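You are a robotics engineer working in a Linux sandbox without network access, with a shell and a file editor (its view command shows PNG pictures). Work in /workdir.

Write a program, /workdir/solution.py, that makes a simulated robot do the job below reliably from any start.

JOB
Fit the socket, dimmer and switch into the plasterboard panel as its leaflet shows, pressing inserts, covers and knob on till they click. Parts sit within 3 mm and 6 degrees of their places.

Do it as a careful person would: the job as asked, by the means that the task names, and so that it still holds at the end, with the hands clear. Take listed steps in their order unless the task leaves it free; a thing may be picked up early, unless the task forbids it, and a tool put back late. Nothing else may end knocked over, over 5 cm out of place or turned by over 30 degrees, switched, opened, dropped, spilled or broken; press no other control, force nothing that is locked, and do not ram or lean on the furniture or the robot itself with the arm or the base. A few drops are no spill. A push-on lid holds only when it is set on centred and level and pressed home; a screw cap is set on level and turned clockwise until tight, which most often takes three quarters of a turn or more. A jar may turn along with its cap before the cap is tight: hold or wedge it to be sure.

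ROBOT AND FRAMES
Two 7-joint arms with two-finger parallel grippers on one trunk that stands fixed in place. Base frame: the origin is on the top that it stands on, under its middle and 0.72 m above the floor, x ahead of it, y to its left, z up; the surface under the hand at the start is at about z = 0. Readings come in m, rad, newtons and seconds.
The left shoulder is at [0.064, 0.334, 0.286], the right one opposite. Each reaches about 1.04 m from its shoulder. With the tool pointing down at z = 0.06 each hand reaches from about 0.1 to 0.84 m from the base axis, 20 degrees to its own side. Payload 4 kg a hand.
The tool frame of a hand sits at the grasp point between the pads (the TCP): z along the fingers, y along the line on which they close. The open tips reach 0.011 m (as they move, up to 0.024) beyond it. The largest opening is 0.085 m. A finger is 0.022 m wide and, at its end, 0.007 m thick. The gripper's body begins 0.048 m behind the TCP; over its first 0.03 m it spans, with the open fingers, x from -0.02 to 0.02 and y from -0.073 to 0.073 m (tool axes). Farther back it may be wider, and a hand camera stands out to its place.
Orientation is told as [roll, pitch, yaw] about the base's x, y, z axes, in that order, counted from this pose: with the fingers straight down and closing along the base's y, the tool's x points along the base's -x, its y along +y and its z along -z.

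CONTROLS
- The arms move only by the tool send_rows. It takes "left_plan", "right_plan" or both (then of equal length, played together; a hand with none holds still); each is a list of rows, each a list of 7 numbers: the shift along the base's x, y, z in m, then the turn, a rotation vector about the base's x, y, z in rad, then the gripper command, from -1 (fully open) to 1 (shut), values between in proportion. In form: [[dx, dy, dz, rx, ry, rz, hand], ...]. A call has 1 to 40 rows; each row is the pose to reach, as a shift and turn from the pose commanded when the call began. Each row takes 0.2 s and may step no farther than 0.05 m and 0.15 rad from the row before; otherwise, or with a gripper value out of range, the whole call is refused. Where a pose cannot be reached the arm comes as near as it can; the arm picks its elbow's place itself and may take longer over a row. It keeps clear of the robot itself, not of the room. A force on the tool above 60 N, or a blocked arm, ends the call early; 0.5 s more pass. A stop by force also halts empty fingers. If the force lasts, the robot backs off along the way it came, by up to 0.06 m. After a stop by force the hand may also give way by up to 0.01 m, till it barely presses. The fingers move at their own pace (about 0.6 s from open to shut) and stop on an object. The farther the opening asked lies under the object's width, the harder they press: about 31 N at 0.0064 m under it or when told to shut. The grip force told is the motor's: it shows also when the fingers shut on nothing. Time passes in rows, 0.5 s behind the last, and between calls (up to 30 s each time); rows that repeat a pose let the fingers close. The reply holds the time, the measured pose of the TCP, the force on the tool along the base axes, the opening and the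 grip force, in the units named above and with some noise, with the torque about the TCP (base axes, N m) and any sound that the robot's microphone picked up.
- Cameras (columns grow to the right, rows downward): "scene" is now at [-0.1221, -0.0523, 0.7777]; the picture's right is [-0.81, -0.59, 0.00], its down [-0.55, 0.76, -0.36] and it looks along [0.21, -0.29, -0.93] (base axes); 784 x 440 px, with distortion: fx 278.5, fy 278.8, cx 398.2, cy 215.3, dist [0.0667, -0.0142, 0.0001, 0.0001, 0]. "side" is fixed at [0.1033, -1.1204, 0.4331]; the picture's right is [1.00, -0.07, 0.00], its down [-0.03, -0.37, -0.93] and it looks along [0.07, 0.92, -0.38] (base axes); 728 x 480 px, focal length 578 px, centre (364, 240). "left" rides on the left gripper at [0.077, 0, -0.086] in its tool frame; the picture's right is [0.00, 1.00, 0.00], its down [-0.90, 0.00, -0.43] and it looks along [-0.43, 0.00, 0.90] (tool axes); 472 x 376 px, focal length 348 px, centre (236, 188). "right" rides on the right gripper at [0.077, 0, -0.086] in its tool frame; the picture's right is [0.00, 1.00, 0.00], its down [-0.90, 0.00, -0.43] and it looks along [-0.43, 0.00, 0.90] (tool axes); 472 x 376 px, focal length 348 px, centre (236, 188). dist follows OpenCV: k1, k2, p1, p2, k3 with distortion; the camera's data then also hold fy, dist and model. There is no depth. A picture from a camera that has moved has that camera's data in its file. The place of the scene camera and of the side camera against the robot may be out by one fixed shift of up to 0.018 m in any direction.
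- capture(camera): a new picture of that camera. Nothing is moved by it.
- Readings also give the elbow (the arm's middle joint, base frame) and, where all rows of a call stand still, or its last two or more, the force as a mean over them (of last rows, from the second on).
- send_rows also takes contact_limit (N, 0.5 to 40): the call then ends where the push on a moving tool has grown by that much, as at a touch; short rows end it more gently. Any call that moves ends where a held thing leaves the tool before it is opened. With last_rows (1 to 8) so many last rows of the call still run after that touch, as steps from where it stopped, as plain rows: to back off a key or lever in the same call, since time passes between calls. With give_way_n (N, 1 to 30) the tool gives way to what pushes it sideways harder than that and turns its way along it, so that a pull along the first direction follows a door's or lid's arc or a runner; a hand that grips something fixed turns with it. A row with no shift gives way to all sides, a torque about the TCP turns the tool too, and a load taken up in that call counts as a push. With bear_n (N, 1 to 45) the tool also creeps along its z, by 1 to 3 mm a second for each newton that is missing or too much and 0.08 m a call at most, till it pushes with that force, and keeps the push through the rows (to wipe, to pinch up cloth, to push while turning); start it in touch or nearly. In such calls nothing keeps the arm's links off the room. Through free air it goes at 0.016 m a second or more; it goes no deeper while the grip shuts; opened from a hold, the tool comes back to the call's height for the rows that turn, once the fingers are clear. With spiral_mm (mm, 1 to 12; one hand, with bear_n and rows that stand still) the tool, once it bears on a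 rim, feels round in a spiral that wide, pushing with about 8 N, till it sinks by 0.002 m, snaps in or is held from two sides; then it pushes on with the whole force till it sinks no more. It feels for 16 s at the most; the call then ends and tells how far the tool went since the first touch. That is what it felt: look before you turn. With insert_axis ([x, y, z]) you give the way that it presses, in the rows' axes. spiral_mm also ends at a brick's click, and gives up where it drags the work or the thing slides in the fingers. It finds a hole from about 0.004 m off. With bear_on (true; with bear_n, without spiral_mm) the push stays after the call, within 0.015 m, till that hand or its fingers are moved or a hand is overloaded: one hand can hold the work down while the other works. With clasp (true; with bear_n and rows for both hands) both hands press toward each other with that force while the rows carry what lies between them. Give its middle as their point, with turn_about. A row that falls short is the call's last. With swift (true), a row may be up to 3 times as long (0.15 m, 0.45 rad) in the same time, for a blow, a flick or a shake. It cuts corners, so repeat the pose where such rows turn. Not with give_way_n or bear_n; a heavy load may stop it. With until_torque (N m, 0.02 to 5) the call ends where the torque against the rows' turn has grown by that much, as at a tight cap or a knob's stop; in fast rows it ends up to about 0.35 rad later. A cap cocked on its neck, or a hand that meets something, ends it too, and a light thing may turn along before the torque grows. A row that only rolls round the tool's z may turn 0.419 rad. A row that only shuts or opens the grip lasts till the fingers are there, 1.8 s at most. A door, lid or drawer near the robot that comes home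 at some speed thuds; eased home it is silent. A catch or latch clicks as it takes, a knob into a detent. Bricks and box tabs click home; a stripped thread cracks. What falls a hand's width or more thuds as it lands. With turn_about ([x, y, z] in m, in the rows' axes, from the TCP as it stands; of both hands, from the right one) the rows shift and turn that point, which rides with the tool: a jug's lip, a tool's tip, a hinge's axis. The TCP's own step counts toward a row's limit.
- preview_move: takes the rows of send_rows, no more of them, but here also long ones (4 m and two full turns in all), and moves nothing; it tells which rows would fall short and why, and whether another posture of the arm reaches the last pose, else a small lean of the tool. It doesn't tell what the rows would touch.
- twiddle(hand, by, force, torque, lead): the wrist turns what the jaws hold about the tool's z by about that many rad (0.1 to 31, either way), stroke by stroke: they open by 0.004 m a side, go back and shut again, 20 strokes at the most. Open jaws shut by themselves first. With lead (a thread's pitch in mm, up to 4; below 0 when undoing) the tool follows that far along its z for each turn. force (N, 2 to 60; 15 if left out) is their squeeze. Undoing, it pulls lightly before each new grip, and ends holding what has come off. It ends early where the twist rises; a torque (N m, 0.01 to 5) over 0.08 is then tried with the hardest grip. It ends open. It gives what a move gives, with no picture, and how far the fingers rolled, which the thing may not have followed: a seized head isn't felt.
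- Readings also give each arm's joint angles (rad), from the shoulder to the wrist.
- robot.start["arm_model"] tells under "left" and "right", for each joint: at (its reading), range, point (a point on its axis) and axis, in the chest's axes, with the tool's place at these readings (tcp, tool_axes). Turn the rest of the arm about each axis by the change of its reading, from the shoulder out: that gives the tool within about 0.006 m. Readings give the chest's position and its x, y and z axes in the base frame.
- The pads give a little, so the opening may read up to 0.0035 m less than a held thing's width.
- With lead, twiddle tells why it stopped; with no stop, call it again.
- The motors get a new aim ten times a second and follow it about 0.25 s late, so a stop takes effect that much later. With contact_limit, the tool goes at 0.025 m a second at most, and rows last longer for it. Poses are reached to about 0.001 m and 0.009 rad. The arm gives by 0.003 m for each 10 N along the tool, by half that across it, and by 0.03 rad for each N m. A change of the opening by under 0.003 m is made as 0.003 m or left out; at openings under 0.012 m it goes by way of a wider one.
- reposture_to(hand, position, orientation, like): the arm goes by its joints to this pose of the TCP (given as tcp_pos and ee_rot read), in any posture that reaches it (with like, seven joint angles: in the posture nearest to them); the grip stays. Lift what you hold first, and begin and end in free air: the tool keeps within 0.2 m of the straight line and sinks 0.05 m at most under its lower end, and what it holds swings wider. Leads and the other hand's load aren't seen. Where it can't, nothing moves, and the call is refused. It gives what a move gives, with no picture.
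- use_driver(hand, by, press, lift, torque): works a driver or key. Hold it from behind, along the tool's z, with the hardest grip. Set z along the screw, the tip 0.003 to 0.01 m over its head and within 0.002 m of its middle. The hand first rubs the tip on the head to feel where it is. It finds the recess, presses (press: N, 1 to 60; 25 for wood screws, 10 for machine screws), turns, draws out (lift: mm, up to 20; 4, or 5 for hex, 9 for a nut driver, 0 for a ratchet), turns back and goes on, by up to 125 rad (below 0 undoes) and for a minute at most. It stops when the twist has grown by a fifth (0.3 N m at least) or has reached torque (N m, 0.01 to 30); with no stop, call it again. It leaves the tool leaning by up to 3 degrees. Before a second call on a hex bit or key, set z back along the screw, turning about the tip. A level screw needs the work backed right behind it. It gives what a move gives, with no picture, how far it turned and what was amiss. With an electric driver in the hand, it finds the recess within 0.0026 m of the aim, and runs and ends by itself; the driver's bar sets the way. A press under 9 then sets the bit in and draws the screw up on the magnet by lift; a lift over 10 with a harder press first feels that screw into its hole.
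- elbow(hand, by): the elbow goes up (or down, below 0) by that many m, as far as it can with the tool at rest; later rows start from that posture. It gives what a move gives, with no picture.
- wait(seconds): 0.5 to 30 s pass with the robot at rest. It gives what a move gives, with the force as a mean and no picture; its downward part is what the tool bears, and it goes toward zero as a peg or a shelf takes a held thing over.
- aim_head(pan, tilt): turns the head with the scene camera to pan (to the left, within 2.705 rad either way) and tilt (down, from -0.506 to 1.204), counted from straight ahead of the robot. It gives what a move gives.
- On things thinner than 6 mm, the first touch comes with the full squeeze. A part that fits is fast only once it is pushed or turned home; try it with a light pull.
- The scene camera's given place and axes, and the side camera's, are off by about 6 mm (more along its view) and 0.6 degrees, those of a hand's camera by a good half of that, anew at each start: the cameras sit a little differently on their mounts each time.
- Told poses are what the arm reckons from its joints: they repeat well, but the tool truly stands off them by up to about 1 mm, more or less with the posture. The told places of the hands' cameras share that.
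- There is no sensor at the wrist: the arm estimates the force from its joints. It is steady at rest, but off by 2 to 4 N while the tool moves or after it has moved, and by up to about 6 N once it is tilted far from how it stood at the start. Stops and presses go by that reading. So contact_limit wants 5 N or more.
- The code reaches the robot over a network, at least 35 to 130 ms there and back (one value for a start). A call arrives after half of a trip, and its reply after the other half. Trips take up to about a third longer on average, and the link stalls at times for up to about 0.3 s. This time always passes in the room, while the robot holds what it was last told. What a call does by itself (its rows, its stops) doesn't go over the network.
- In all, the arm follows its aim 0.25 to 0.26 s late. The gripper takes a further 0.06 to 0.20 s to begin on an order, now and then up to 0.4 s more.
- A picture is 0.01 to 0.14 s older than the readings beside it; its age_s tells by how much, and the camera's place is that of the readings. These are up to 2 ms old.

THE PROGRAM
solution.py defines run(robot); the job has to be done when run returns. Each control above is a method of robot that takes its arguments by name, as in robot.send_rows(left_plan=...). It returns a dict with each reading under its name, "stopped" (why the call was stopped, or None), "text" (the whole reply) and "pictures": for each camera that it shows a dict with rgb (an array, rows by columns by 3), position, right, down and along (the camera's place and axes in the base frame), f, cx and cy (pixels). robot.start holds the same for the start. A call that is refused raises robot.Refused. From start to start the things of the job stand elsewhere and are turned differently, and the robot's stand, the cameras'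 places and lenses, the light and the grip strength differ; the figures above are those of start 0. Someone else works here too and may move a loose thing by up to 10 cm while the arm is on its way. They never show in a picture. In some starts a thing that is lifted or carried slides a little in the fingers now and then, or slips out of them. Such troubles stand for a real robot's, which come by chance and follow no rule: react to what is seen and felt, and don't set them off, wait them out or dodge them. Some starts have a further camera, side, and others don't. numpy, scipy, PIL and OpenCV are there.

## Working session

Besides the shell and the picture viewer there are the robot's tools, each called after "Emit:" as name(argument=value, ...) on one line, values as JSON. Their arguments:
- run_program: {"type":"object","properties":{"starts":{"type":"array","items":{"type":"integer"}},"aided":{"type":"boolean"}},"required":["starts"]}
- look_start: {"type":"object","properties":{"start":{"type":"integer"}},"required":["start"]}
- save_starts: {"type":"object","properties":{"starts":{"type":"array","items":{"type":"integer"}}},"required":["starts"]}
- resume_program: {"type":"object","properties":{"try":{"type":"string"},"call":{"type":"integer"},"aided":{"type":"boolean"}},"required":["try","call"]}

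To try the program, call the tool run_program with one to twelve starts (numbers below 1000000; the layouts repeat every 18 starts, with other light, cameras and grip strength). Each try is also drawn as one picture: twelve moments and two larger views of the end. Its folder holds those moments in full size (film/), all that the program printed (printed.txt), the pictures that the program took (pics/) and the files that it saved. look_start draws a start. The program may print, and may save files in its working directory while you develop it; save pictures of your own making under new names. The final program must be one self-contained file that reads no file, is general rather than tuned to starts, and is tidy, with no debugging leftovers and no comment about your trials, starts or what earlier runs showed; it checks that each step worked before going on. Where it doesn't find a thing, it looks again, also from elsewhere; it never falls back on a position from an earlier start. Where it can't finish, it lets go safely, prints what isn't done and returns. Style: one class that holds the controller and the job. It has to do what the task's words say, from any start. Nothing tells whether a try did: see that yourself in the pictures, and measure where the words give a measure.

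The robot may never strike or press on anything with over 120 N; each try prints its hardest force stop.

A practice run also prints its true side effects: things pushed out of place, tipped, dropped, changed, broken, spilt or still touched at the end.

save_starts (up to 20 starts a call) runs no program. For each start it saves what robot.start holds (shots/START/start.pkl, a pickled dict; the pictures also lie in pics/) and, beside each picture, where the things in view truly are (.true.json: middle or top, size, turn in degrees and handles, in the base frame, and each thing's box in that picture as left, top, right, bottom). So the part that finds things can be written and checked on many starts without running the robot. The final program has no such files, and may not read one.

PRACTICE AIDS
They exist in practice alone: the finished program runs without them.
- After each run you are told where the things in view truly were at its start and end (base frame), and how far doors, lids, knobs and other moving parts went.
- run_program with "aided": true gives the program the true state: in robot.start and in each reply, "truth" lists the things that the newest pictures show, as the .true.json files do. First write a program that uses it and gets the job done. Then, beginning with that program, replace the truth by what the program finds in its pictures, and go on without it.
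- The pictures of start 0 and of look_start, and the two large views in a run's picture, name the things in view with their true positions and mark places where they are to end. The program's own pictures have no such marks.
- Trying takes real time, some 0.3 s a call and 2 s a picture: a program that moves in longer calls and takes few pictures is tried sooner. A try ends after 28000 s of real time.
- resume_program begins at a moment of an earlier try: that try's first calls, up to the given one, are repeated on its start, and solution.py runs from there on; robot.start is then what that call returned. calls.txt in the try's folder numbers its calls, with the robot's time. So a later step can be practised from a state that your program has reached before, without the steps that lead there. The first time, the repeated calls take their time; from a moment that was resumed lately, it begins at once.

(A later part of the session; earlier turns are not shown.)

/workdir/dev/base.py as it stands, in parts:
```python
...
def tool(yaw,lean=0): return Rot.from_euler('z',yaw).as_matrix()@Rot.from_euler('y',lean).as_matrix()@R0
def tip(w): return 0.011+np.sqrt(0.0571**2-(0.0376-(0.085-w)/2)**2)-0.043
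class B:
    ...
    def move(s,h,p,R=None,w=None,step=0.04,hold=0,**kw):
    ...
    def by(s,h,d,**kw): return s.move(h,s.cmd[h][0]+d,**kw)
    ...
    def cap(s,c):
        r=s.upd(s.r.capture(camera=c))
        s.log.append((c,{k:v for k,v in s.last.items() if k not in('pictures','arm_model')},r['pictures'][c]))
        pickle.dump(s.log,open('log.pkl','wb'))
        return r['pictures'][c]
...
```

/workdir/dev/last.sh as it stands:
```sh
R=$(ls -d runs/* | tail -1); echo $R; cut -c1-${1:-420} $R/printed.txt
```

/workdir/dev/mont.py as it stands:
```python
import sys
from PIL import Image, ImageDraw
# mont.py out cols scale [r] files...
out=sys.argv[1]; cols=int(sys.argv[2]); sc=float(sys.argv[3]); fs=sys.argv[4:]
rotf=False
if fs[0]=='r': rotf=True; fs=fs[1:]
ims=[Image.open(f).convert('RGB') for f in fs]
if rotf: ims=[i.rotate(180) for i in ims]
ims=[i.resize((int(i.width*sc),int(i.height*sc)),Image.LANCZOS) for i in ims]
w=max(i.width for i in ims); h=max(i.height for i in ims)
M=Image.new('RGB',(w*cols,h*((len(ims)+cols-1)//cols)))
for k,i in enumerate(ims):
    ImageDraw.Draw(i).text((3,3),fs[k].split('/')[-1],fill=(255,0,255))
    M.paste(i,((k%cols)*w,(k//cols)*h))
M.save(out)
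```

Emit:
resume_program(try="008_start0", call=60, aided=true)

```text
start 0: the program ran to its end; ended at 166 s after 70 calls; force stops 0; side effects: none; picture: runs/009_start0/film.png
truly, at the start (base frame, m): wall box middle [0.18, -0.077, 0.024], turned -109.0 degrees; wall box middle [0.313, -0.076, 0.024], turned -74.0 degrees; wall box middle [0.496, -0.101, 0.024], turned -74.0 degrees; triple frame middle [0.42, -0.278, 0.006], turned -90.0 degrees; socket insert middle [0.442, -0.521, 0.02], turned -82.0 degrees; dimmer insert middle [0.194, -0.488, 0.028], turned -86.0 degrees; switch insert middle [0.336, -0.509, 0.02], turned -104.0 degrees; socket cover middle [0.272, 0.079, 0.007], turned -79.0 degrees; dimmer cover middle [0.109, -0.565, 0.007], turned -94.0 degrees; switch rocker middle [0.382, 0.022, 0.007], turned -106.0 degrees; dimmer knob middle [0.321, -0.637, 0.008], turned -76.0 degrees; worn stator middle [0.34, 0.155, 0.05], turned -90.0 degrees; panel leaflet middle [0.662, -0.22, 0.133], turned -91.0 degrees; wing nut middle [0.43, 0.17, 0.012], turned -120.0 degrees; new stator middle [0.24, 0.16, 0.05], turned -90.0 degrees
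truly, at the end (base frame, m): wall box middle [0.26, -0.281, 0.034], turned -74.0 degrees; wall box middle [0.261, -0.209, 0.034], turned -80.0 degrees; triple frame middle [0.42, -0.278, 0.006], turned -90.0 degrees; socket insert middle [0.26, -0.209, 0.05], turned -90.0 degrees; dimmer insert middle [0.26, -0.28, 0.057], turned -90.0 degrees; switch insert middle [0.26, -0.351, 0.05], turned -90.0 degrees; socket cover middle [0.272, 0.079, 0.007], turned -79.0 degrees; dimmer cover middle [0.109, -0.565, 0.007], turned -94.0 degrees; switch rocker middle [0.382, 0.022, 0.007], turned -106.0 degrees; dimmer knob middle [0.321, -0.637, 0.008], turned -76.0 degrees; worn stator middle [0.34, 0.155, 0.05], turned -90.0 degrees; new stator middle [0.24, 0.16, 0.05], turned -90.0 degrees; wing nut middle [0.43, 0.17, 0.012], turned -120.0 degrees; wing nut middle [0.43, 0.245, 0.012], turned -70.0 degrees; outlet flange middle [0.405, 0.375, 0.027], turned -87.0 degrees; panel leaflet middle [0.662, -0.22, 0.133], turned -91.0 degrees
0.1, -0.6] w 0.06 0.0 
137.9 move right [ 0.2641 -0.2801  0.1441] err [0.1 0.3 0.1] [-2. -3. -0.] F [-2.7, -0.4, -2.0] w 0.06 0.0 
[('socket insert', [0.26, -0.209, 0.05], -90.0, 0), ('dimmer insert', [0.26, -0.28, 0.057], -90.0, 0), ('switch insert', [0.336, -0.509, 0.02], -104.0, 0)]
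140.2 move right [ 0.3393 -0.5103  0.1316] err [ 0.2 -0.4 -0.6] [ 0. -0.  2.] F [-2.4, 1.9, 0.2] w 0.06 0.1 
141.5 move right [ 0.3392 -0.5099  0.0539] err [ 0.1  0.  -0.5] [-2.  0.  4.] F [-1.7, -0.2, -0.4] w 0.06 0.0 
143.3 move right [ 0.3392 -0.5099  0.054 ] err [ 0.1  0.  -0.4] [-1. -1. -3.] F [-1.5, -0.4, 0.0] w 0.044 30.4 
144.7 move right [ 0.3397 -0.5098  0.1449] err [0.6 0.1 0.5] [-1. -1. -3.] F [-2.3, 0.2, -1.4] w 0.044 30.6 
146.3 move right [ 0.2629 -0.3508  0.1443] err [-0.1  0.6 -0.1] [-4.  2.  2.] F [-2.3, -1.0, -1.2] w 0.044 30.5 
147.4 move right [ 0.2632 -0.3512  0.1162] err [ 0.2  0.2 -0.2] [-2.  4. -0.] F [-2.3, 0.6, -0.1] w 0.044 30.9 
150.7 move right [ 0.2631 -0.3513  0.0852] err [0.1 0.1 8.8] [-2.  2. -0.] F [-3.1, 0.1, 1.8] w 0.044 30.9 ["stopped in row 13 (right hand): the force on the tool changed by as much as was asked; the commanded pose now lies on the row's line, as far along as the tool got"]
152.3 move right [ 0.2634 -0.3514  0.0851] err [ 0.4 -0.   1.4] [-2.  2. -0.] F [-3.0, 0.0, 4.0] w 0.044 30.5 
153.7 move right [ 0.2636 -0.3514  0.085 ] err [ 0.6 -0.   2.8] [-2.  2. -0.] F [-3.7, -0.1, 10.3] w 0.044 30.6 
155.2 move right [ 0.2636 -0.3513  0.085 ] err [0.6 0.1 4.3] [-2.  2. -0.] F [-4.1, 0.1, 13.4] w 0.044 30.8 
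156.6 move right [ 0.2638 -0.3511  0.0849] err [0.8 0.3 5.7] [-2.  2. -0.] F [-4.8, 0.0, 19.4] w 0.044 30.4 
158.0 move right [ 0.2632 -0.351   0.0839] err [0.2 0.4 6.2] [-2.  2. -2.] F [-5.2, 0.2, 19.9] w 0.044 30.3 ['heard: snap']
159.5 move right [ 0.2633 -0.351   0.0839] err [0.3 0.4 7.7] [-2.  4. -2.] F [-5.1, -0.3, 25.6] w 0.044 31.0 
160.9 move right [ 0.2633 -0.351   0.0839] err [0.3 0.4 9.2] [-2.  4. -0.] F [-5.2, -0.3, 28.7] w 0.044 30.8 
162.3 move right [ 0.2634 -0.351   0.0835] err [ 0.4  0.4 10.3] [-2.  5. -2.] F [-5.6, -0.3, 33.6] w 0.044 30.8 
164.8 move right [ 0.2633 -0.351   0.0835] err [ 0.3  0.4 10.3] [-2.  4. -2.] F [-2.4, -0.4, 0.8] w 0.06 0.1 
165.8 move right [ 0.263  -0.351   0.1431] err [-0.   0.4 -0.1] [-2. -3. -1.] F [-1.9, 0.7, -1.6] w 0.06 0.0 
[('socket insert', [0.26, -0.209, 0.05], -90.0, 0), ('dimmer insert', [0.26, -0.28, 0.057], -90.0, 0), ('switch insert', [0.26, -0.351, 0.05], -90.0, 0)]
```

```bash
cd /workdir; sh dev/last.sh; R=$(ls -d runs/* | tail -1); python3 dev/mont.py pics/b.png 5 0.8 r $(ls $R/pics/*right.png | grep -v 000_)
```

```text
runs/009_start0
73.5 move left [0.3505 0.1993 0.3504] err [ 0.5 -0.7  0.4] [ 2.  5. -1.] F [-1.0, -0.3, -1.0] w 0.0852 0.1 
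76.6 move right [ 0.3007 -0.55    0.2497] err [ 0.7  0.  -0.3] [0. 0. 4.] F [-2.2, -1.0, -0.4] w 0.0852 0.1 
79.8 move right [ 0.2998 -0.5505  0.2497] err [-0.2 -0.5 -0.3] [-4.  0.  1.] F [-1.2, 0.8, -0.8] w 0.0852 0.0 
81.6 move right [ 0.4419 -0.521   0.132 ] err [ 0.1  0.3 -0.5] [0. 0. 0.] F [-1.6, -0.6, -1.1] w 0.0604 0.0 
82.8 move right [ 0.4418 -0.5214  0.053 ] err [ 0.  -0.1  0. ] [ 0. -2. -2.] F [-2.1, -0.5, -0.6] w 0.0604 0.0 
84.5 move right [ 0.4418 -0.5215  0.053 ] err [ 0.  -0.2  0. ] [ 0. -2. -2.] F [-2.1, -0.6, -0.5] w 0.044 30.7 
85.8 move right [ 0.4412 -0.5212  0.1437] err [-0.6  0.1  0.7] [ 0. -2. -2.] F [-2.1, -0.1, -2.3] w 0.044 30.9 
89.2 move right [ 0.2606 -0.2095  0.1423] err [ 1.2 -0.1 -0.7] [2. 3. 2.] F [-2.5, 0.1, -2.1] w 0.044 31.0 
90.3 move right [ 0.2601 -0.2092  0.115 ] err [0.7 0.2 0. ] [2. 3. 2.] F [-0.6, -0.3, -1.1] w 0.044 30.6 
93.6 move right [ 0.2597 -0.2092  0.0839] err [0.3 0.2 8.9] [-0.  2.  2.] F [-3.2, 0.2, 0.2] w 0.044 31.5 ["stopped in row 13 (right hand): the force on the tool changed by as much as was asked; the commanded pose now lies on the row's line, as far along as the tool got"]
95.2 move right [ 0.2598 -0.2096  0.0838] err [ 0.4 -0.2  1.4] [2. 3. 3.] F [-5.0, 1.8, 2.7] w 0.044 31.0 
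96.6 move right [ 0.2597 -0.2094  0.0838] err [ 0.3 -0.   2.9] [-0.  2.  2.] F [-4.2, -0.4, 8.5] w 0.044 31.1 
98.0 move right [ 0.2598 -0.2095  0.0837] err [ 0.4 -0.1  4.3] [2. 4. 4.] F [-6.1, 1.6, 11.7] w 0.044 30.8 
99.5 move right [ 0.2598 -0.2093  0.0836] err [0.4 0.1 5.7] [-0.  2.  2.] F [-5.3, -1.2, 17.7] w 0.044 31.1 
100.9 move right [ 0.2598 -0.2093  0.0833] err [0.4 0.1 6.9] [2. 2. 4.] F [-6.8, 0.5, 19.9] w 0.044 31.2 
102.3 move right [ 0.2601 -0.2091  0.0821] err [0.7 0.3 7.2] [-0.  2.  2.] F [-4.8, -1.0, 20.1] w 0.044 31.1 
103.8 move right [ 0.2594 -0.209   0.0811] err [0.  0.4 7.7] [-0.  2.  4.] F [-7.2, 0.8, 22.6] w 0.044 30.6 ['heard: snap']
105.2 move right [ 0.2594 -0.209   0.0811] err [0.  0.4 9.2] [-0.  2.  4.] F [-7.0, 0.3, 27.1] w 0.044 30.4 
107.2 move right [ 0.2594 -0.209   0.0811] err [0.  0.4 9.2] [-0.  2.  4.] F [-1.8, 0.2, -0.7] w 0.06 0.2 
108.4 move right [ 0.2596 -0.2099  0.142 ] err [ 0.2 -0.5  0.1] [-0.  2.  4.] F [-1.4, -0.3, -2.3] w 0.06 0.1 
[('socket insert', [0.26, -0.209, 0.05], -90.0, 0), ('dimmer insert', [0.194, -0.488, 0.028], -86.0, 0), ('switch insert', [0.336, -0.509, 0.02], -104.0, 0)]
110.8 move right [ 0.198  -0.4882  0.132 ] err [ 0.2 -0.4 -0. ] [ 7. -6. -2.] F [-2.0, 0.6, 0.2] w 0.06 0.0 
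112.0 move right [ 0.1984 -0.4877  0.0548] err [0.6 0.1 0.1] [-2.  1.  0.] F [-2.3, 0.2, 0.2] w 0.06 0.0 
113.8 move right [ 0.1986 -0.4877  0.0549] err [0.8 0.1 0.2] [-2. -1.  0.] F [-2.3, 0.1, 0.3] w 0.044 29.9 
115.2 move right [ 0.1984 -0.4876  0.1447] err [ 0.6  0.2 -0. ] [-2. -1.  0.] F [-1.8, -0.5, -2.1] w 0.044 30.8 
117.8 move right [ 0.2642 -0.2807  0.1446] err [ 0.2 -0.3 -0.1] [-2.  1.  2.] F [-2.5, -1.6, -0.2] w 0.044 30.8 
119.6 move right [ 0.265  -0.2802  0.1168] err [1.  0.2 0.1] [-2.  1.  2.] F [-2.9, -0.1, 0.0] w 0.044 31.0 
123.0 move right [ 0.2644 -0.2805  0.086 ] err [ 0.4 -0.1  9.3] [-2.  1.  2.] F [-1.1, -0.4, 0.5] w 0.044 31.0 ["stopped in row 13 (right hand): the force on the tool changed by as much as was asked; the commanded pose now lies on the row's line, as far along as the tool got"]
124.6 move right [ 0.2645 -0.2805  0.086 ] err [ 0.5 -0.1  1.5] [-2.  1.  2.] F [-1.3, -0.3, 2.9] w 0.044 30.5 
126.0 move right [ 0.2645 -0.2805  0.0859] err [ 0.5 -0.1  2.9] [-2.  1.  2.] F [-1.7, -0.4, 9.1] w 0.044 30.8 
127.5 move right [ 0.2647 -0.2805  0.0858] err [ 0.7 -0.1  4.3] [-2.  1.  2.] F [-2.0, -0.6, 12.0] w 0.044 30.6 
128.9 move right [ 0.2649 -0.2804  0.0857] err [ 0.9 -0.   5.7] [-2.  2.  2.] F [-2.5, -0.6, 18.0] w 0.044 30.7 
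130.3 move right [ 0.265  -0.2803  0.0856] err [1.  0.1 7.1] [-2.  2.  2.] F [-2.6, -0.6, 20.9] w 0.044 31.3 
131.8 move right [ 0.2646 -0.2799  0.0846] err [0.6 0.5 7.6] [-2.  2.  2.] F [-2.5, -0.3, 23.6] w 0.044 30.8 ['heard: snap']
133.2 move right [ 0.2646 -0.2799  0.0845] err [0.6 0.5 9. ] [-2.  2.  2.] F [-2.6, -0.6, 27.0] w 0.044 30.8 
134.7 move right [ 0.2646 -0.2799  0.0842] err [ 0.6  0.5 10.2] [-3.  4.  2.] F [-2.9, -0.6, 32.0] w 0.044 31.3 
136.8 move right [ 0.2646 -0.2799  0.0842] err [ 0.6  0.5 10.2] [-3.  4.  2.] F [-0.4, -0.1, -0.6] w 0.06 0.0 
137.9 move right [ 0.2641 -0.2801  0.1441] err [0.1 0.3 0.1] [-2. -3. -0.] F [-2.7, -0.4, -2.0] w 0.06 0.0 
[('socket insert', [0.26, -0.209, 0.05], -90.0, 0), ('dimmer insert', [0.26, -0.28, 0.057], -90.0, 0), ('switch insert', [0.336, -0.509, 0.02], -104.0, 0)]
140.2 move right [ 0.3393 -0.5103  0.1316] err [ 0.2 -0.4 -0.6] [ 0. -0.  2.] F [-2.4, 1.9, 0.2] w 0.06 0.1 
141.5 move right [ 0.3392 -0.5099  0.0539] err [ 0.1  0.  -0.5] [-2.  0.  4.] F [-1.7, -0.2, -0.4] w 0.06 0.0 
143.3 move right [ 0.3392 -0.5099  0.054 ] err [ 0.1  0.  -0.4] [-1. -1. -3.] F [-1.5, -0.4, 0.0] w 0.044 30.4 
144.7 move right [ 0.3397 -0.5098  0.1449] err [0.6 0.1 0.5] [-1. -1. -3.] F [-2.3, 0.2, -1.4] w 0.044 30.6 
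146.3 move right [ 0.2629 -0.3508  0.1443] err [-0.1  0.6 -0.1] [-4.  2.  2.] F [-2.3, -1.0, -1.2] w 0.044 30.5 
147.4 move right [ 0.2632 -0.3512  0.1162] err [ 0.2  0.2 -0.2] [-2.  4. -0.] F [-2.3, 0.6, -0.1] w 0.044 30.9 
150.7 move right [ 0.2631 -0.3513  0.0852] err [0.1 0.1 8.8] [-2.  2. -0.] F [-3.1, 0.1, 1.8] w 0.044 30.9 ["stopped in row 13 (right hand): the force on the tool changed by as much as was asked; the commanded pose now lies on the row's line, as far along as the tool got"]
152.3 move right [ 0.2634 -0.3514  0.0851] err [ 0.4 -0.   1.4] [-2.  2. -0.] F [-3.0, 0.0, 4.0] w 0.044 30.5 
153.7 move right [ 0.2636 -0.3514  0.085 ] err [ 0.6 -0.   2.8] [-2.  2. -0.] F [-3.7, -0.1, 10.3] w 0.044 30.6 
155.2 move right [ 0.2636 -0.3513  0.085 ] err [0.6 0.1 4.3] [-2.  2. -0.] F [-4.1, 0.1, 13.4] w 0.044 30.8 
156.6 move right [ 0.2638 -0.3511  0.0849] err [0.8 0.3 5.7] [-2.  2. -0.] F [-4.8, 0.0, 19.4] w 0.044 30.4 
158.0 move right [ 0.2632 -0.351   0.0839] err [0.2 0.4 6.2] [-2.  2. -2.] F [-5.2, 0.2, 19.9] w 0.044 30.3 ['heard: snap']
159.5 move right [ 0.2633 -0.351   0.0839] err [0.3 0.4 7.7] [-2.  4. -2.] F [-5.1, -0.3, 25.6] w 0.044 31.0 
160.9 move right [ 0.2633 -0.351   0.0839] err [0.3 0.4 9.2] [-2.  4. -0.] F [-5.2, -0.3, 28.7] w 0.044 30.8 
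162.3 move right [ 0.2634 -0.351   0.0835] err [ 0.4  0.4 10.3] [-2.  5. -2.] F [-5.6, -0.3, 33.6] w 0.044 30.8 
164.8 move right [ 0.2633 -0.351   0.0835] err [ 0.3  0.4 10.3] [-2.  4. -2.] F [-2.4, -0.4, 0.8] w 0.06 0.1 
165.8 move right [ 0.263  -0.351   0.1431] err [-0.   0.4 -0.1] [-2. -3. -1.] F [-1.9, 0.7, -1.6] w 0.06 0.0 
[('socket insert', [0.26, -0.209, 0.05], -90.0, 0), ('dimmer insert', [0.26, -0.28, 0.057], -90.0, 0), ('switch insert', [0.26, -0.351, 0.05], -90.0, 0)]
```

View /workdir/pics/b.png

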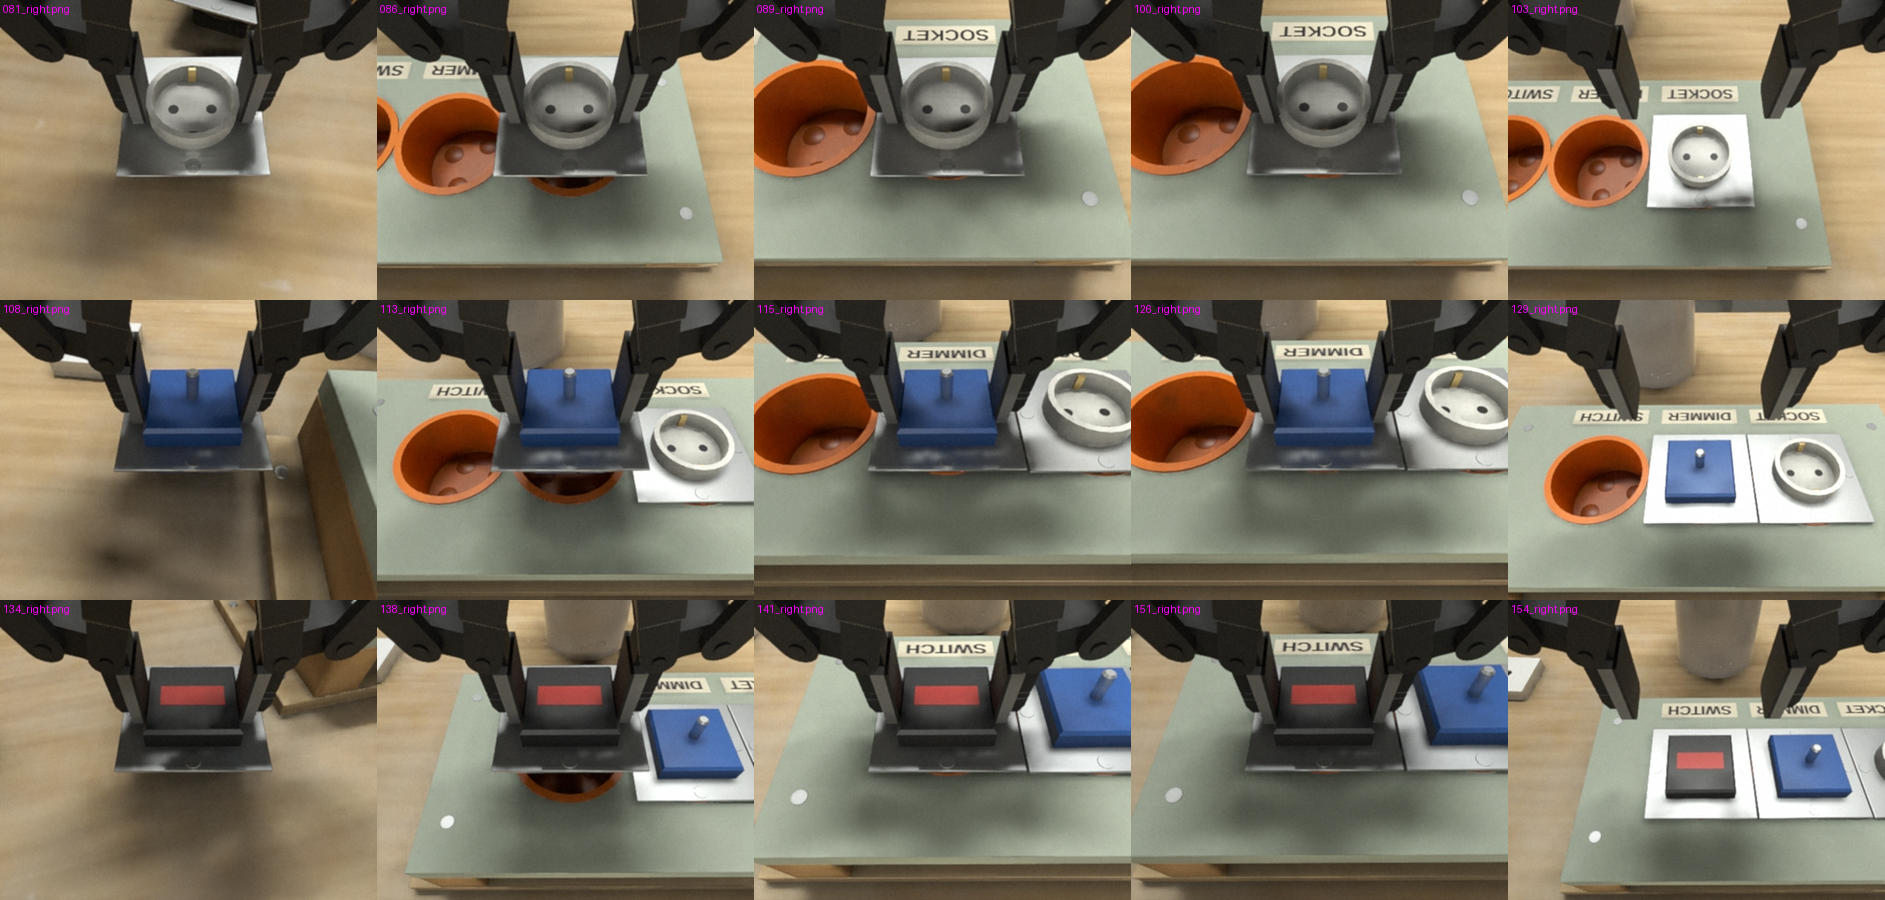

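```bash
cd /workdir; tail -1 runs/009_start0/calls.txt; cat dev/base.py > solution.py; cat >> solution.py <<'E'
def run(robot):
    b=B(robot)
    b.move('right',[0.3,-0.5,0.3],tool(2.6))
    b.move('right',[0.15,-0.62,0.35],tool(1.9))
    C=np.array([0.2598,-0.2802]); ax=np.array([0.002,-1])
    def T(n): print([(t['name'],t['centre'],t['yaw'],t['tilt']) for t in b.last['truth'] if n in t['name']])
    h='left'
    R=tool(np.pi/2,0.08); off=-R[:,2]*tip(0.081)
    b.move(h,[0.4,-0.1,0.25],R)
    b.move(h,np.array([0.4196,-0.2781,0.05])+off,R,w=0.085)
    b.cap(h)
    b.move(h,np.array([0.4196,-0.2781,0.003])+off,R,step=0.004,contact_limit=6)
    b.by(h,[0,0,0],w=0,hold=3)
    b.cap(h)
    b.by(h,[0,0,0.11])
    b.move(h,np.array([*C,0.113])+off,R)
    b.move(h,np.array([*C,0.09])+off,R,hold=1)
    b.cap(h)
    b.by(h,[0,0,-0.04],step=0.003,contact_limit=6)
    b.cap(h)
    for i in range(3): b.by(h,[0,0,-0.0015],step=0.001,hold=2)
    b.by(h,[0,0,0.004],hold=2)
    b.by(h,[0,0,0],w=0.085,hold=2)
    b.by(h,[0,0,0.08]); b.cap(h); T('frame')
    for h,k,x,y,yaw,lean,n in (('left',0,0.272,0.079,-1.3767+np.pi,0,'socket cover'),('left',2,0.382,0.022,-1.8441+np.pi,0.1,'rocker'),('right',1,0.1085,-0.5655,-1.6369+np.pi,-0.2,'dimmer cover'),('right',1,0.321,-0.637,np.pi,-0.2,'knob')):
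        if h=='right' and n!='knob': b.move('left',[0.35,0.2,0.35])
        R=tool(yaw,lean); wd=0.035 if n=='knob' else 0.055
        zt=0.008; off=-R[:,2]*tip(wd)
        b.move(h,np.array([x,y,0.16])+off,R,w=wd+0.015)
        b.move(h,np.array([x,y,zt])+off,R,hold=1)
        b.by(h,[0,0,0],w=0,hold=3)
        b.cap(h)
        b.by(h,[0,0,0.15])
        t=C+ax*0.071*(k-1)
        R=tool((np.pi/2 if h=='left' else np.pi)+0.002,lean); off=-R[:,2]*tip(wd)
        b.move(h,np.array([*t,zt+0.12])+off,R)
        b.move(h,np.array([*t,zt+0.092])+off,hold=1)
        b.cap(h)
        r=b.by(h,[0,0,-0.04],step=0.003,contact_limit=6)
        b.cap(h); T(n)
        b.by(h,[0,0,0],w=wd+0.008,hold=2)
        b.by(h,[0,0,0.04])
        b.cap(h); T(n)
        wp=0.02 if n=='dimmer cover' else 0.04 if n=='socket cover' else 0
        b.move(h,np.array([*t,0.11 if n=='knob' else 0.09])-R[:,2]*tip(wp),w=wp,hold=3)
        r=b.by(h,[0,0,-0.03],step=0.003,contact_limit=6)
        for i in range(9):
            r=b.by(h,[0,0,-0.0015],step=0.001,hold=2)
            if b.last[h+'_ft_force'][2]>28: break
        b.by(h,[0,0,0.09],w=wp); b.by(h,[0,0,0],w=0.085)
        b.cap(h); T(n)
    b.cap('side')
E
```

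```text
130 166.1 s capture
```

Emit:
resume_program(try="009_start0", call=130, aided=true)

```text
start 0: the program ran to its end; ended at 342 s after 129 calls; force stops 0; side effects: none; picture: runs/010_start0/film.png
truly, at the start (base frame, m): wall box middle [0.18, -0.077, 0.024], turned -109.0 degrees; wall box middle [0.313, -0.076, 0.024], turned -74.0 degrees; wall box middle [0.496, -0.101, 0.024], turned -74.0 degrees; triple frame middle [0.42, -0.278, 0.006], turned -90.0 degrees; socket insert middle [0.442, -0.521, 0.02], turned -82.0 degrees; dimmer insert middle [0.194, -0.488, 0.028], turned -86.0 degrees; switch insert middle [0.336, -0.509, 0.02], turned -104.0 degrees; socket cover middle [0.272, 0.079, 0.007], turned -79.0 degrees; dimmer cover middle [0.109, -0.565, 0.007], turned -94.0 degrees; switch rocker middle [0.382, 0.022, 0.007], turned -106.0 degrees; dimmer knob middle [0.321, -0.637, 0.008], turned -76.0 degrees; worn stator middle [0.34, 0.155, 0.05], turned -90.0 degrees; panel leaflet middle [0.662, -0.22, 0.133], turned -91.0 degrees; wing nut middle [0.43, 0.17, 0.012], turned -120.0 degrees; new stator middle [0.24, 0.16, 0.05], turned -90.0 degrees
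truly, at the end (base frame, m): triple frame middle [0.26, -0.28, 0.062], turned -90.0 degrees; socket insert middle [0.26, -0.209, 0.05], turned -90.0 degrees; dimmer insert middle [0.26, -0.28, 0.057], turned -90.0 degrees; socket cover middle [0.261, -0.21, 0.076], turned -90.0 degrees; dimmer cover middle [0.26, -0.28, 0.066], turned 0.0 degrees; switch rocker middle [0.26, -0.351, 0.068], turned -90.0 degrees; dimmer knob middle [0.26, -0.28, 0.083], turned -76.0 degrees; worn stator middle [0.34, 0.155, 0.05], turned -90.0 degrees; new stator middle [0.24, 0.16, 0.05], turned -90.0 degrees; wing nut middle [0.43, 0.17, 0.012], turned -120.0 degrees; wing nut middle [0.43, 0.245, 0.012], turned -70.0 degrees; outlet flange middle [0.405, 0.375, 0.027], turned -87.0 degrees; panel leaflet middle [0.662, -0.22, 0.133], turned -91.0 degrees; pump leaflet middle [0.649, 0.335, 0.133], turned -90.0 degrees
-0.8, -0.2] w 0.0348 30.6 
315.4 move right [ 0.3251 -0.6364  0.1812] err [-0.6  0.6 -0. ] [ 3. -3.  5.] F [-1.2, -0.9, -1.2] w 0.0348 30.5 
318.0 move right [ 0.2638 -0.2798  0.1514] err [-0.7  0.4  0.2] [ 2. -5.  4.] F [-2.3, -0.3, -1.0] w 0.0348 30.8 
319.1 move right [ 0.2645 -0.2798  0.123 ] err [-0.   0.4 -0.2] [ 2. -5.  3.] F [-1.7, 0.2, 0.8] w 0.0348 30.8 
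321.4 move right [ 0.2647 -0.2798  0.1055] err [ 0.2  0.4 22.3] [ 1. -3.  3.] F [-2.0, 1.0, 1.2] w 0.0348 31.2 ["stopped in row 8 (right hand): the force on the tool changed by as much as was asked; the commanded pose now lies on the row's line, as far along as the tool got"]
[('dimmer knob', [0.26, -0.28, 0.083], -76.0, 0)]
323.0 move right [ 0.2647 -0.2798  0.1055] err [0.2 0.4 0. ] [ 1. -3.  3.] F [-2.1, 1.0, 0.6] w 0.0432 0.0 
323.9 move right [ 0.2641 -0.2798  0.1454] err [-0.4  0.4 -0.1] [ 2. -6.  2.] F [-1.7, 0.2, -0.9] w 0.0435 0.0 
[('dimmer knob', [0.26, -0.28, 0.083], -76.0, 0)]
325.5 move right [ 0.264  -0.28    0.1343] err [-0.7  0.2 -0.1] [ 2. -3.  3.] F [-1.8, -0.1, 0.1] w 0.0 18.3 
327.7 move right [ 0.2652 -0.2798  0.116 ] err [ 0.5  0.4 11.6] [ 2. -5.  3.] F [-1.3, -0.4, 2.3] w 0.0 21.2 ["stopped in row 8 (right hand): the force on the tool changed by as much as was asked; the commanded pose now lies on the row's line, as far along as the tool got"]
329.2 move right [ 0.2656 -0.2797  0.1155] err [0.9 0.5 1. ] [ 2. -5.  3.] F [-2.4, -0.3, 6.5] w 0.0 20.8 
330.6 move right [ 0.2657 -0.2797  0.115 ] err [1.  0.5 2. ] [ 1. -8.  3.] F [-1.3, -0.6, 7.0] w 0.0 21.1 
332.0 move right [ 0.2659 -0.2796  0.1147] err [1.2 0.6 3.2] [ 2. -8.  1.] F [-1.3, -1.0, 9.4] w 0.0 20.8 
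333.5 move right [ 0.2659 -0.2796  0.1145] err [1.2 0.6 4.5] [  2. -10.   1.] F [-2.2, -1.5, 15.3] w 0.0 21.3 
334.9 move right [ 0.266  -0.2795  0.1145] err [1.3 0.7 6. ] [  2. -10.   1.] F [-2.5, -1.6, 18.3] w 0.0 20.8 
336.4 move right [ 0.266  -0.2796  0.1144] err [1.3 0.6 7.4] [  2. -12.   1.] F [-3.4, -1.7, 24.3] w 0.0 20.9 
337.8 move right [ 0.2659 -0.2797  0.1143] err [1.2 0.5 8.8] [  0. -12.   2.] F [-3.9, -2.2, 27.2] w 0.0 21.2 
339.2 move right [ 0.2659 -0.2798  0.1143] err [ 1.2  0.4 10.3] [  2. -12.   1.] F [-4.2, -1.8, 30.3] w 0.0 20.7 
340.4 move right [ 0.2639 -0.2795  0.1935] err [-0.8  0.7 -0.5] [ 1. -6.  3.] F [-1.3, 0.4, -0.8] w 0.0 17.5 
342.1 move right [ 0.2641 -0.2795  0.1934] err [-0.6  0.7 -0.6] [ 2. -3.  2.] F [-1.3, 0.3, -0.7] w 0.0852 0.1 
[('dimmer knob', [0.26, -0.28, 0.083], -76.0, 0)]
```

```bash
cd /workdir; sh dev/last.sh 200 | sed 's/stopped in row.*/STOP/; s/err \[[^]]*\] \[[^]]*\]//' ; R=$(ls -d runs/* | tail -1); python3 dev/mont.py pics/b.png 5 0.8 r $(ls $R/pics/*t.png | grep -v 000_ | tail -25)
```

```text
runs/010_start0
167.9 move right [ 0.2999 -0.5002  0.3002]  F [-2.0, 0.4, -0.6] w 0.0852 0.0 
169.7 move right [ 0.1498 -0.6199  0.3498]  F [-2.1, 0.5, 0.3] w 0.0852 0.1 
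172.7 move left [ 0.4001 -0.0986  0.2509]  F [0.1, -0.9, -0.1] w 0.0852 0.2 
175.5 move left [ 0.4202 -0.2761  0.0636]  F [-1.3, 0.5, 0.4] w 0.0852 0.1 
178.7 move left [ 0.4196 -0.2758  0.0163]  F [-1.5, -0.4, 1.8] w 0.0852 0.0 
181.1 move left [ 0.4199 -0.2762  0.0171]  F [-0.6, -0.8, 1.4] w 0.0813 31.1 
182.4 move left [ 0.4192 -0.2765  0.1257]  F [-0.8, -0.3, -1.6] w 0.0813 30.5 
183.9 move left [ 0.2591 -0.278   0.1263]  F [-0.2, -0.4, -0.6] w 0.0813 31.0 
184.9 move left [ 0.2599 -0.2779  0.1023]  F [-0.8, -0.7, -1.1] w 0.0813 30.7 
188.3 move left [ 0.26   -0.2791  0.0733]  F [-0.1, 0.8, -0.2] w 0.0808 31.1 ["STOP
189.9 move left [ 0.2594 -0.2786  0.0734]  F [-0.3, -0.4, 0.0] w 0.0808 30.6 
191.4 move left [ 0.2593 -0.2787  0.0733]  F [-1.1, 0.7, 5.4] w 0.0808 31.2 
192.8 move left [ 0.2594 -0.2791  0.0732]  F [-1.4, 2.2, 5.1] w 0.0808 30.7 
194.0 move left [ 0.2592 -0.2784  0.0731]  F [-0.4, 1.0, -0.7] w 0.0808 30.5 
195.5 move left [ 0.2592 -0.2782  0.0727]  F [-0.4, 0.5, -1.1] w 0.0852 0.1 
196.5 move left [ 0.2594 -0.2782  0.1525]  F [-1.3, -1.1, -1.7] w 0.0852 0.1 
[('triple frame', [0.26, -0.28, 0.062], -90.0, 0)]
199.2 move left [0.2713 0.0798 0.1807]  F [-0.4, -0.1, 0.1] w 0.0704 0.2 
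200.9 move left [0.2716 0.0803 0.0283]  F [0.9, 1.3, -1.0] w 0.0704 0.1 
202.7 move left [0.2716 0.0803 0.0288]  F [1.0, 1.4, -0.5] w 0.0547 30.2 
204.3 move left [0.2715 0.0806 0.1787]  F [-0.2, 0.4, -0.8] w 0.0547 30.6 
206.5 move left [ 0.259  -0.2092  0.148 ]  F [-1.0, 2.4, -0.3] w 0.0547 30.9 
207.5 move left [ 0.2596 -0.2078  0.1197]  F [-0.1, 1.3, 0.5] w 0.0547 30.4 
210.3 move left [ 0.2595 -0.2083  0.0988]  F [-0.7, 0.4, 1.4] w 0.0547 30.1 ["STOP
[('socket cover', [0.26, -0.211, 0.077], -90.0, 0)]
211.9 move left [ 0.2595 -0.2082  0.0987]  F [-0.5, 0.5, 1.4] w 0.0627 0.1 
212.9 move left [ 0.2597 -0.2082  0.1397]  F [-1.1, 1.0, -0.5] w 0.0627 0.1 
[('socket cover', [0.26, -0.211, 0.076], -90.0, 2)]
214.5 move left [ 0.2596 -0.2081  0.1125]  F [-0.1, 0.1, -0.4] w 0.0399 0.0 
216.1 move left [ 0.2594 -0.208   0.1056]  F [-0.2, 0.6, 2.1] w 0.0399 0.1 ["STOP
217.5 move left [ 0.2596 -0.2082  0.1055]  F [0.0, -0.4, 3.7] w 0.0399 0.2 
218.9 move left [ 0.2596 -0.2083  0.1053]  F [-0.7, 1.3, 7.0] w 0.0399 0.1 
220.4 move left [ 0.2597 -0.2083  0.1052]  F [-0.8, 1.8, 8.9] w 0.0399 0.4 
221.8 move left [ 0.2598 -0.2083  0.1051]  F [-1.2, 3.0, 11.9] w 0.0405 1.1 
223.2 move left [ 0.2599 -0.2085  0.1049]  F [-1.6, 3.6, 13.6] w 0.0405 1.7 
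224.7 move left [ 0.26   -0.2085  0.1048]  F [-1.6, 4.0, 15.4] w 0.0408 2.4 
226.1 move left [ 0.2601 -0.2086  0.1047]  F [-1.9, 5.0, 18.6] w 0.0411 2.5 
228.1 move left [ 0.2601 -0.209   0.1053]  F [-1.6, 4.8, 21.0] w 0.0381 3.1 
229.5 move left [ 0.2602 -0.2091  0.1052]  F [-1.5, 5.5, 22.6] w 0.0384 3.6 
230.6 move left [ 0.2592 -0.2086  0.1696]  F [-0.6, 1.0, -0.7] w 0.0399 0.1 ['STOP
231.8 move left [ 0.2593 -0.2085  0.1696]  F [-0.7, 0.5, -0.7] w 0.0852 0.0 
[('socket cover', [0.26, -0.211, 0.076], -90.0, 2)]
234.1 move left [0.3816 0.0252 0.1801]  F [-0.3, -0.8, -0.3] w 0.0704 0.1 
235.8 move left [0.3821 0.0251 0.0285]  F [-0.4, 0.5, -0.1] w 0.0704 0.1 
237.4 move left [0.3819 0.025  0.0285]  F [-0.3, 0.6, -0.1] w 0.0553 30.5 
239.1 move left [0.3818 0.0253 0.1787]  F [-0.2, -1.0, -0.5] w 0.0553 31.0 
241.8 move left [ 0.2602 -0.3484  0.1481]  F [-0.4, 1.4, -0.3] w 0.0553 31.1 
242.8 move left [ 0.2595 -0.3483  0.1205]  F [-0.9, 0.7, -0.5] w 0.0553 30.5 
245.8 move left [ 0.2599 -0.3479  0.0962]  F [0.9, 1.1, -0.1] w 0.0553 30.6 ["STOP
[('switch rocker', [0.26, -0.352, 0.076], -90.0, 0)]
247.5 move left [ 0.2599 -0.3481  0.0967]  F [1.1, 0.6, 0.5] w 0.0632 0.0 
248.4 move left [ 0.259  -0.3481  0.1364]  F [-0.2, 0.1, -0.1] w 0.0632 0.0 
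[('switch rocker', [0.26, -0.351, 0.068], -90.0, 0)]
249.9 move left [ 0.2599 -0.3482  0.1155]  F [-1.3, 0.0, 0.0] w 0.0 24.8 
252.4 move left [ 0.2597 -0.348   0.0986]  F [-0.9, 0.3, 0.7] w 0.0 21.3 ["STOP
253.8 move left [ 0.2599 -0.3481  0.0985]  F [-1.0, 0.7, 2.5] w 0.0 20.3 
255.3 move left [ 0.2599 -0.3481  0.0984]  F [-1.2, 1.0, 3.9] w 0.0 21.5 
256.7 move left [ 0.26   -0.3481  0.0984]  F [-1.1, 1.6, 5.0] w 0.0 21.1 
258.1 move left [ 0.26   -0.3482  0.0982]  F [-1.6, 2.9, 7.7] w 0.0 21.1 
259.6 move left [ 0.2601 -0.3482  0.0981]  F [-1.7, 3.6, 9.1] w 0.0 21.0 
261.0 move left [ 0.2599 -0.3482  0.098 ]  F [-1.9, 4.8, 11.6] w 0.0 21.1 
262.5 move left [ 0.2599 -0.3482  0.098 ]  F [-2.3, 5.6, 12.8] w 0.0 21.0 
263.9 move left [ 0.2599 -0.3482  0.0979]  F [-2.4, 6.0, 14.2] w 0.0 21.4 
265.3 move left [ 0.26   -0.3482  0.0978]  F [-2.6, 7.2, 16.6] w 0.0 20.9 
266.7 move left [ 0.26   -0.3481  0.1749]  F [-0.2, 0.5, 0.0] w 0.0 25.8 
268.1 move left [ 0.2598 -0.3481  0.1751]  F [-0.2, 0.6, -0.7] w 0.0852 0.1 
[('switch rocker', [0.26, -0.351, 0.068], -90.0, 0)]
272.0 move left [0.3497 0.2012 0.3499]  F [-0.6, -0.1, 0.1] w 0.0852 0.1 
273.6 move right [ 0.1082 -0.5697  0.1797]  F [-2.2, -0.5, -0.4] w 0.07 0.1 
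275.2 move right [ 0.1079 -0.5686  0.028 ]  F [-2.1, 1.2, -0.7] w 0.07 0.1 
276.9 move right [ 0.1079 -0.5686  0.0281]  F [-1.9, 1.0, -0.9] w 0.0547 30.6 
278.4 move right [ 0.1085 -0.5696  0.1782]  F [-2.0, 0.5, -0.3] w 0.0547 30.7 
282.4 move right [ 0.2632 -0.2803  0.1477]  F [-3.2, -0.9, 0.2] w 0.0547 30.6 
284.2 move right [ 0.2643 -0.2798  0.1205]  F [-2.9, 0.4, 0.1] w 0.0547 30.6 
287.1 move right [ 0.2635 -0.2801  0.0959]  F [-1.8, 0.1, 1.4] w 0.0547 30.5 ["STOP
[('dimmer cover', [0.26, -0.28, 0.075], 0.0, 0)]
288.7 move right [ 0.2637 -0.2801  0.0959]  F [-1.6, 0.2, 0.8] w 0.0636 0.0 
289.5 move right [ 0.2639 -0.2799  0.1365]  F [-1.6, 0.2, -0.5] w 0.0636 0.0 
[('dimmer cover', [0.26, -0.28, 0.068], 0.0, 0)]
291.1 move right [ 0.2645 -0.28    0.1147]  F [-1.5, -0.4, -0.9] w 0.0201 0.0 
293.1 move right [ 0.2656 -0.2799  0.1001]  F [-1.5, -0.5, 1.2] w 0.0201 0.0 ["STOP
294.6 move right [ 0.2653 -0.2802  0.0999]  F [-1.6, -0.1, 5.1] w 0.0201 0.0 
296.0 move right [ 0.2654 -0.2802  0.0997]  F [-2.0, -0.1, 8.0] w 0.0201 0.0 
297.4 move right [ 0.2656 -0.2797  0.099 ]  F [-0.1, -0.9, 10.6] w 0.0201 0.2 
298.9 move right [ 0.2655 -0.2799  0.0989]  F [-1.3, 0.5, 13.7] w 0.0201 0.9 
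300.3 move right [ 0.2654 -0.2796  0.0988]  F [-0.7, -0.7, 16.7] w 0.0201 1.3 
301.7 move right [ 0.2655 -0.2799  0.0981]  F [-2.3, -0.1, 20.0] w 0.0204 1.2 ['heard: snap']
303.2 move right [ 0.2655 -0.2798  0.098 ]  F [-4.1, -0.7, 25.7] w 0.0204 2.3 
304.6 move right [ 0.2654 -0.2801  0.0979]  F [-3.6, -0.4, 28.5] w 0.0207 2.6 
305.8 move right [ 0.2636 -0.2798  0.1781]  F [-1.1, 1.2, 0.0] w 0.0201 0.1 
307.3 move right [ 0.2638 -0.28    0.1781]  F [-0.7, 1.4, -0.2] w 0.0848 0.1 
[('dimmer cover', [0.26, -0.28, 0.066], 0.0, 0)]
310.2 move right [ 0.325 -0.637  0.183]  F [-1.2, -0.9, -0.9] w 0.05 0.0 
311.8 move right [ 0.3252 -0.6365  0.0304]  F [-2.2, -0.9, -0.4] w 0.05 0.0 
313.7 move right [ 0.3253 -0.6364  0.0307]  F [-2.4, -0.8, -0.2] w 0.0348 30.6 
315.4 move right [ 0.3251 -0.6364  0.1812]  F [-1.2, -0.9, -1.2] w 0.0348 30.5 
318.0 move right [ 0.2638 -0.2798  0.1514]  F [-2.3, -0.3, -1.0] w 0.0348 30.8 
319.1 move right [ 0.2645 -0.2798  0.123 ]  F [-1.7, 0.2, 0.8] w 0.0348 30.8 
321.4 move right [ 0.2647 -0.2798  0.1055]  F [-2.0, 1.0, 1.2] w 0.0348 31.2 ["STOP
[('dimmer knob', [0.26, -0.28, 0.083], -76.0, 0)]
323.0 move right [ 0.2647 -0.2798  0.1055]  F [-2.1, 1.0, 0.6] w 0.0432 0.0 
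323.9 move right [ 0.2641 -0.2798  0.1454]  F [-1.7, 0.2, -0.9] w 0.0435 0.0 
[('dimmer knob', [0.26, -0.28, 0.083], -76.0, 0)]
325.5 move right [ 0.264  -0.28    0.1343]  F [-1.8, -0.1, 0.1] w 0.0 18.3 
327.7 move right [ 0.2652 -0.2798  0.116 ]  F [-1.3, -0.4, 2.3] w 0.0 21.2 ["STOP
329.2 move right [ 0.2656 -0.2797  0.1155]  F [-2.4, -0.3, 6.5] w 0.0 20.8 
330.6 move right [ 0.2657 -0.2797  0.115 ]  F [-1.3, -0.6, 7.0] w 0.0 21.1 
332.0 move right [ 0.2659 -0.2796  0.1147]  F [-1.3, -1.0, 9.4] w 0.0 20.8 
333.5 move right [ 0.2659 -0.2796  0.1145]  F [-2.2, -1.5, 15.3] w 0.0 21.3 
334.9 move right [ 0.266  -0.2795  0.1145]  F [-2.5, -1.6, 18.3] w 0.0 20.8 
336.4 move right [ 0.266  -0.2796  0.1144]  F [-3.4, -1.7, 24.3] w 0.0 20.9 
337.8 move right [ 0.2659 -0.2797  0.1143]  F [-3.9, -2.2, 27.2] w 0.0 21.2 
339.2 move right [ 0.2659 -0.2798  0.1143]  F [-4.2, -1.8, 30.3] w 0.0 20.7 
340.4 move right [ 0.2639 -0.2795  0.1935]  F [-1.3, 0.4, -0.8] w 0.0 17.5 
342.1 move right [ 0.2641 -0.2795  0.1934]  F [-1.3, 0.3, -0.7] w 0.0852 0.1 
[('dimmer knob', [0.26, -0.28, 0.083], -76.0, 0)]
```

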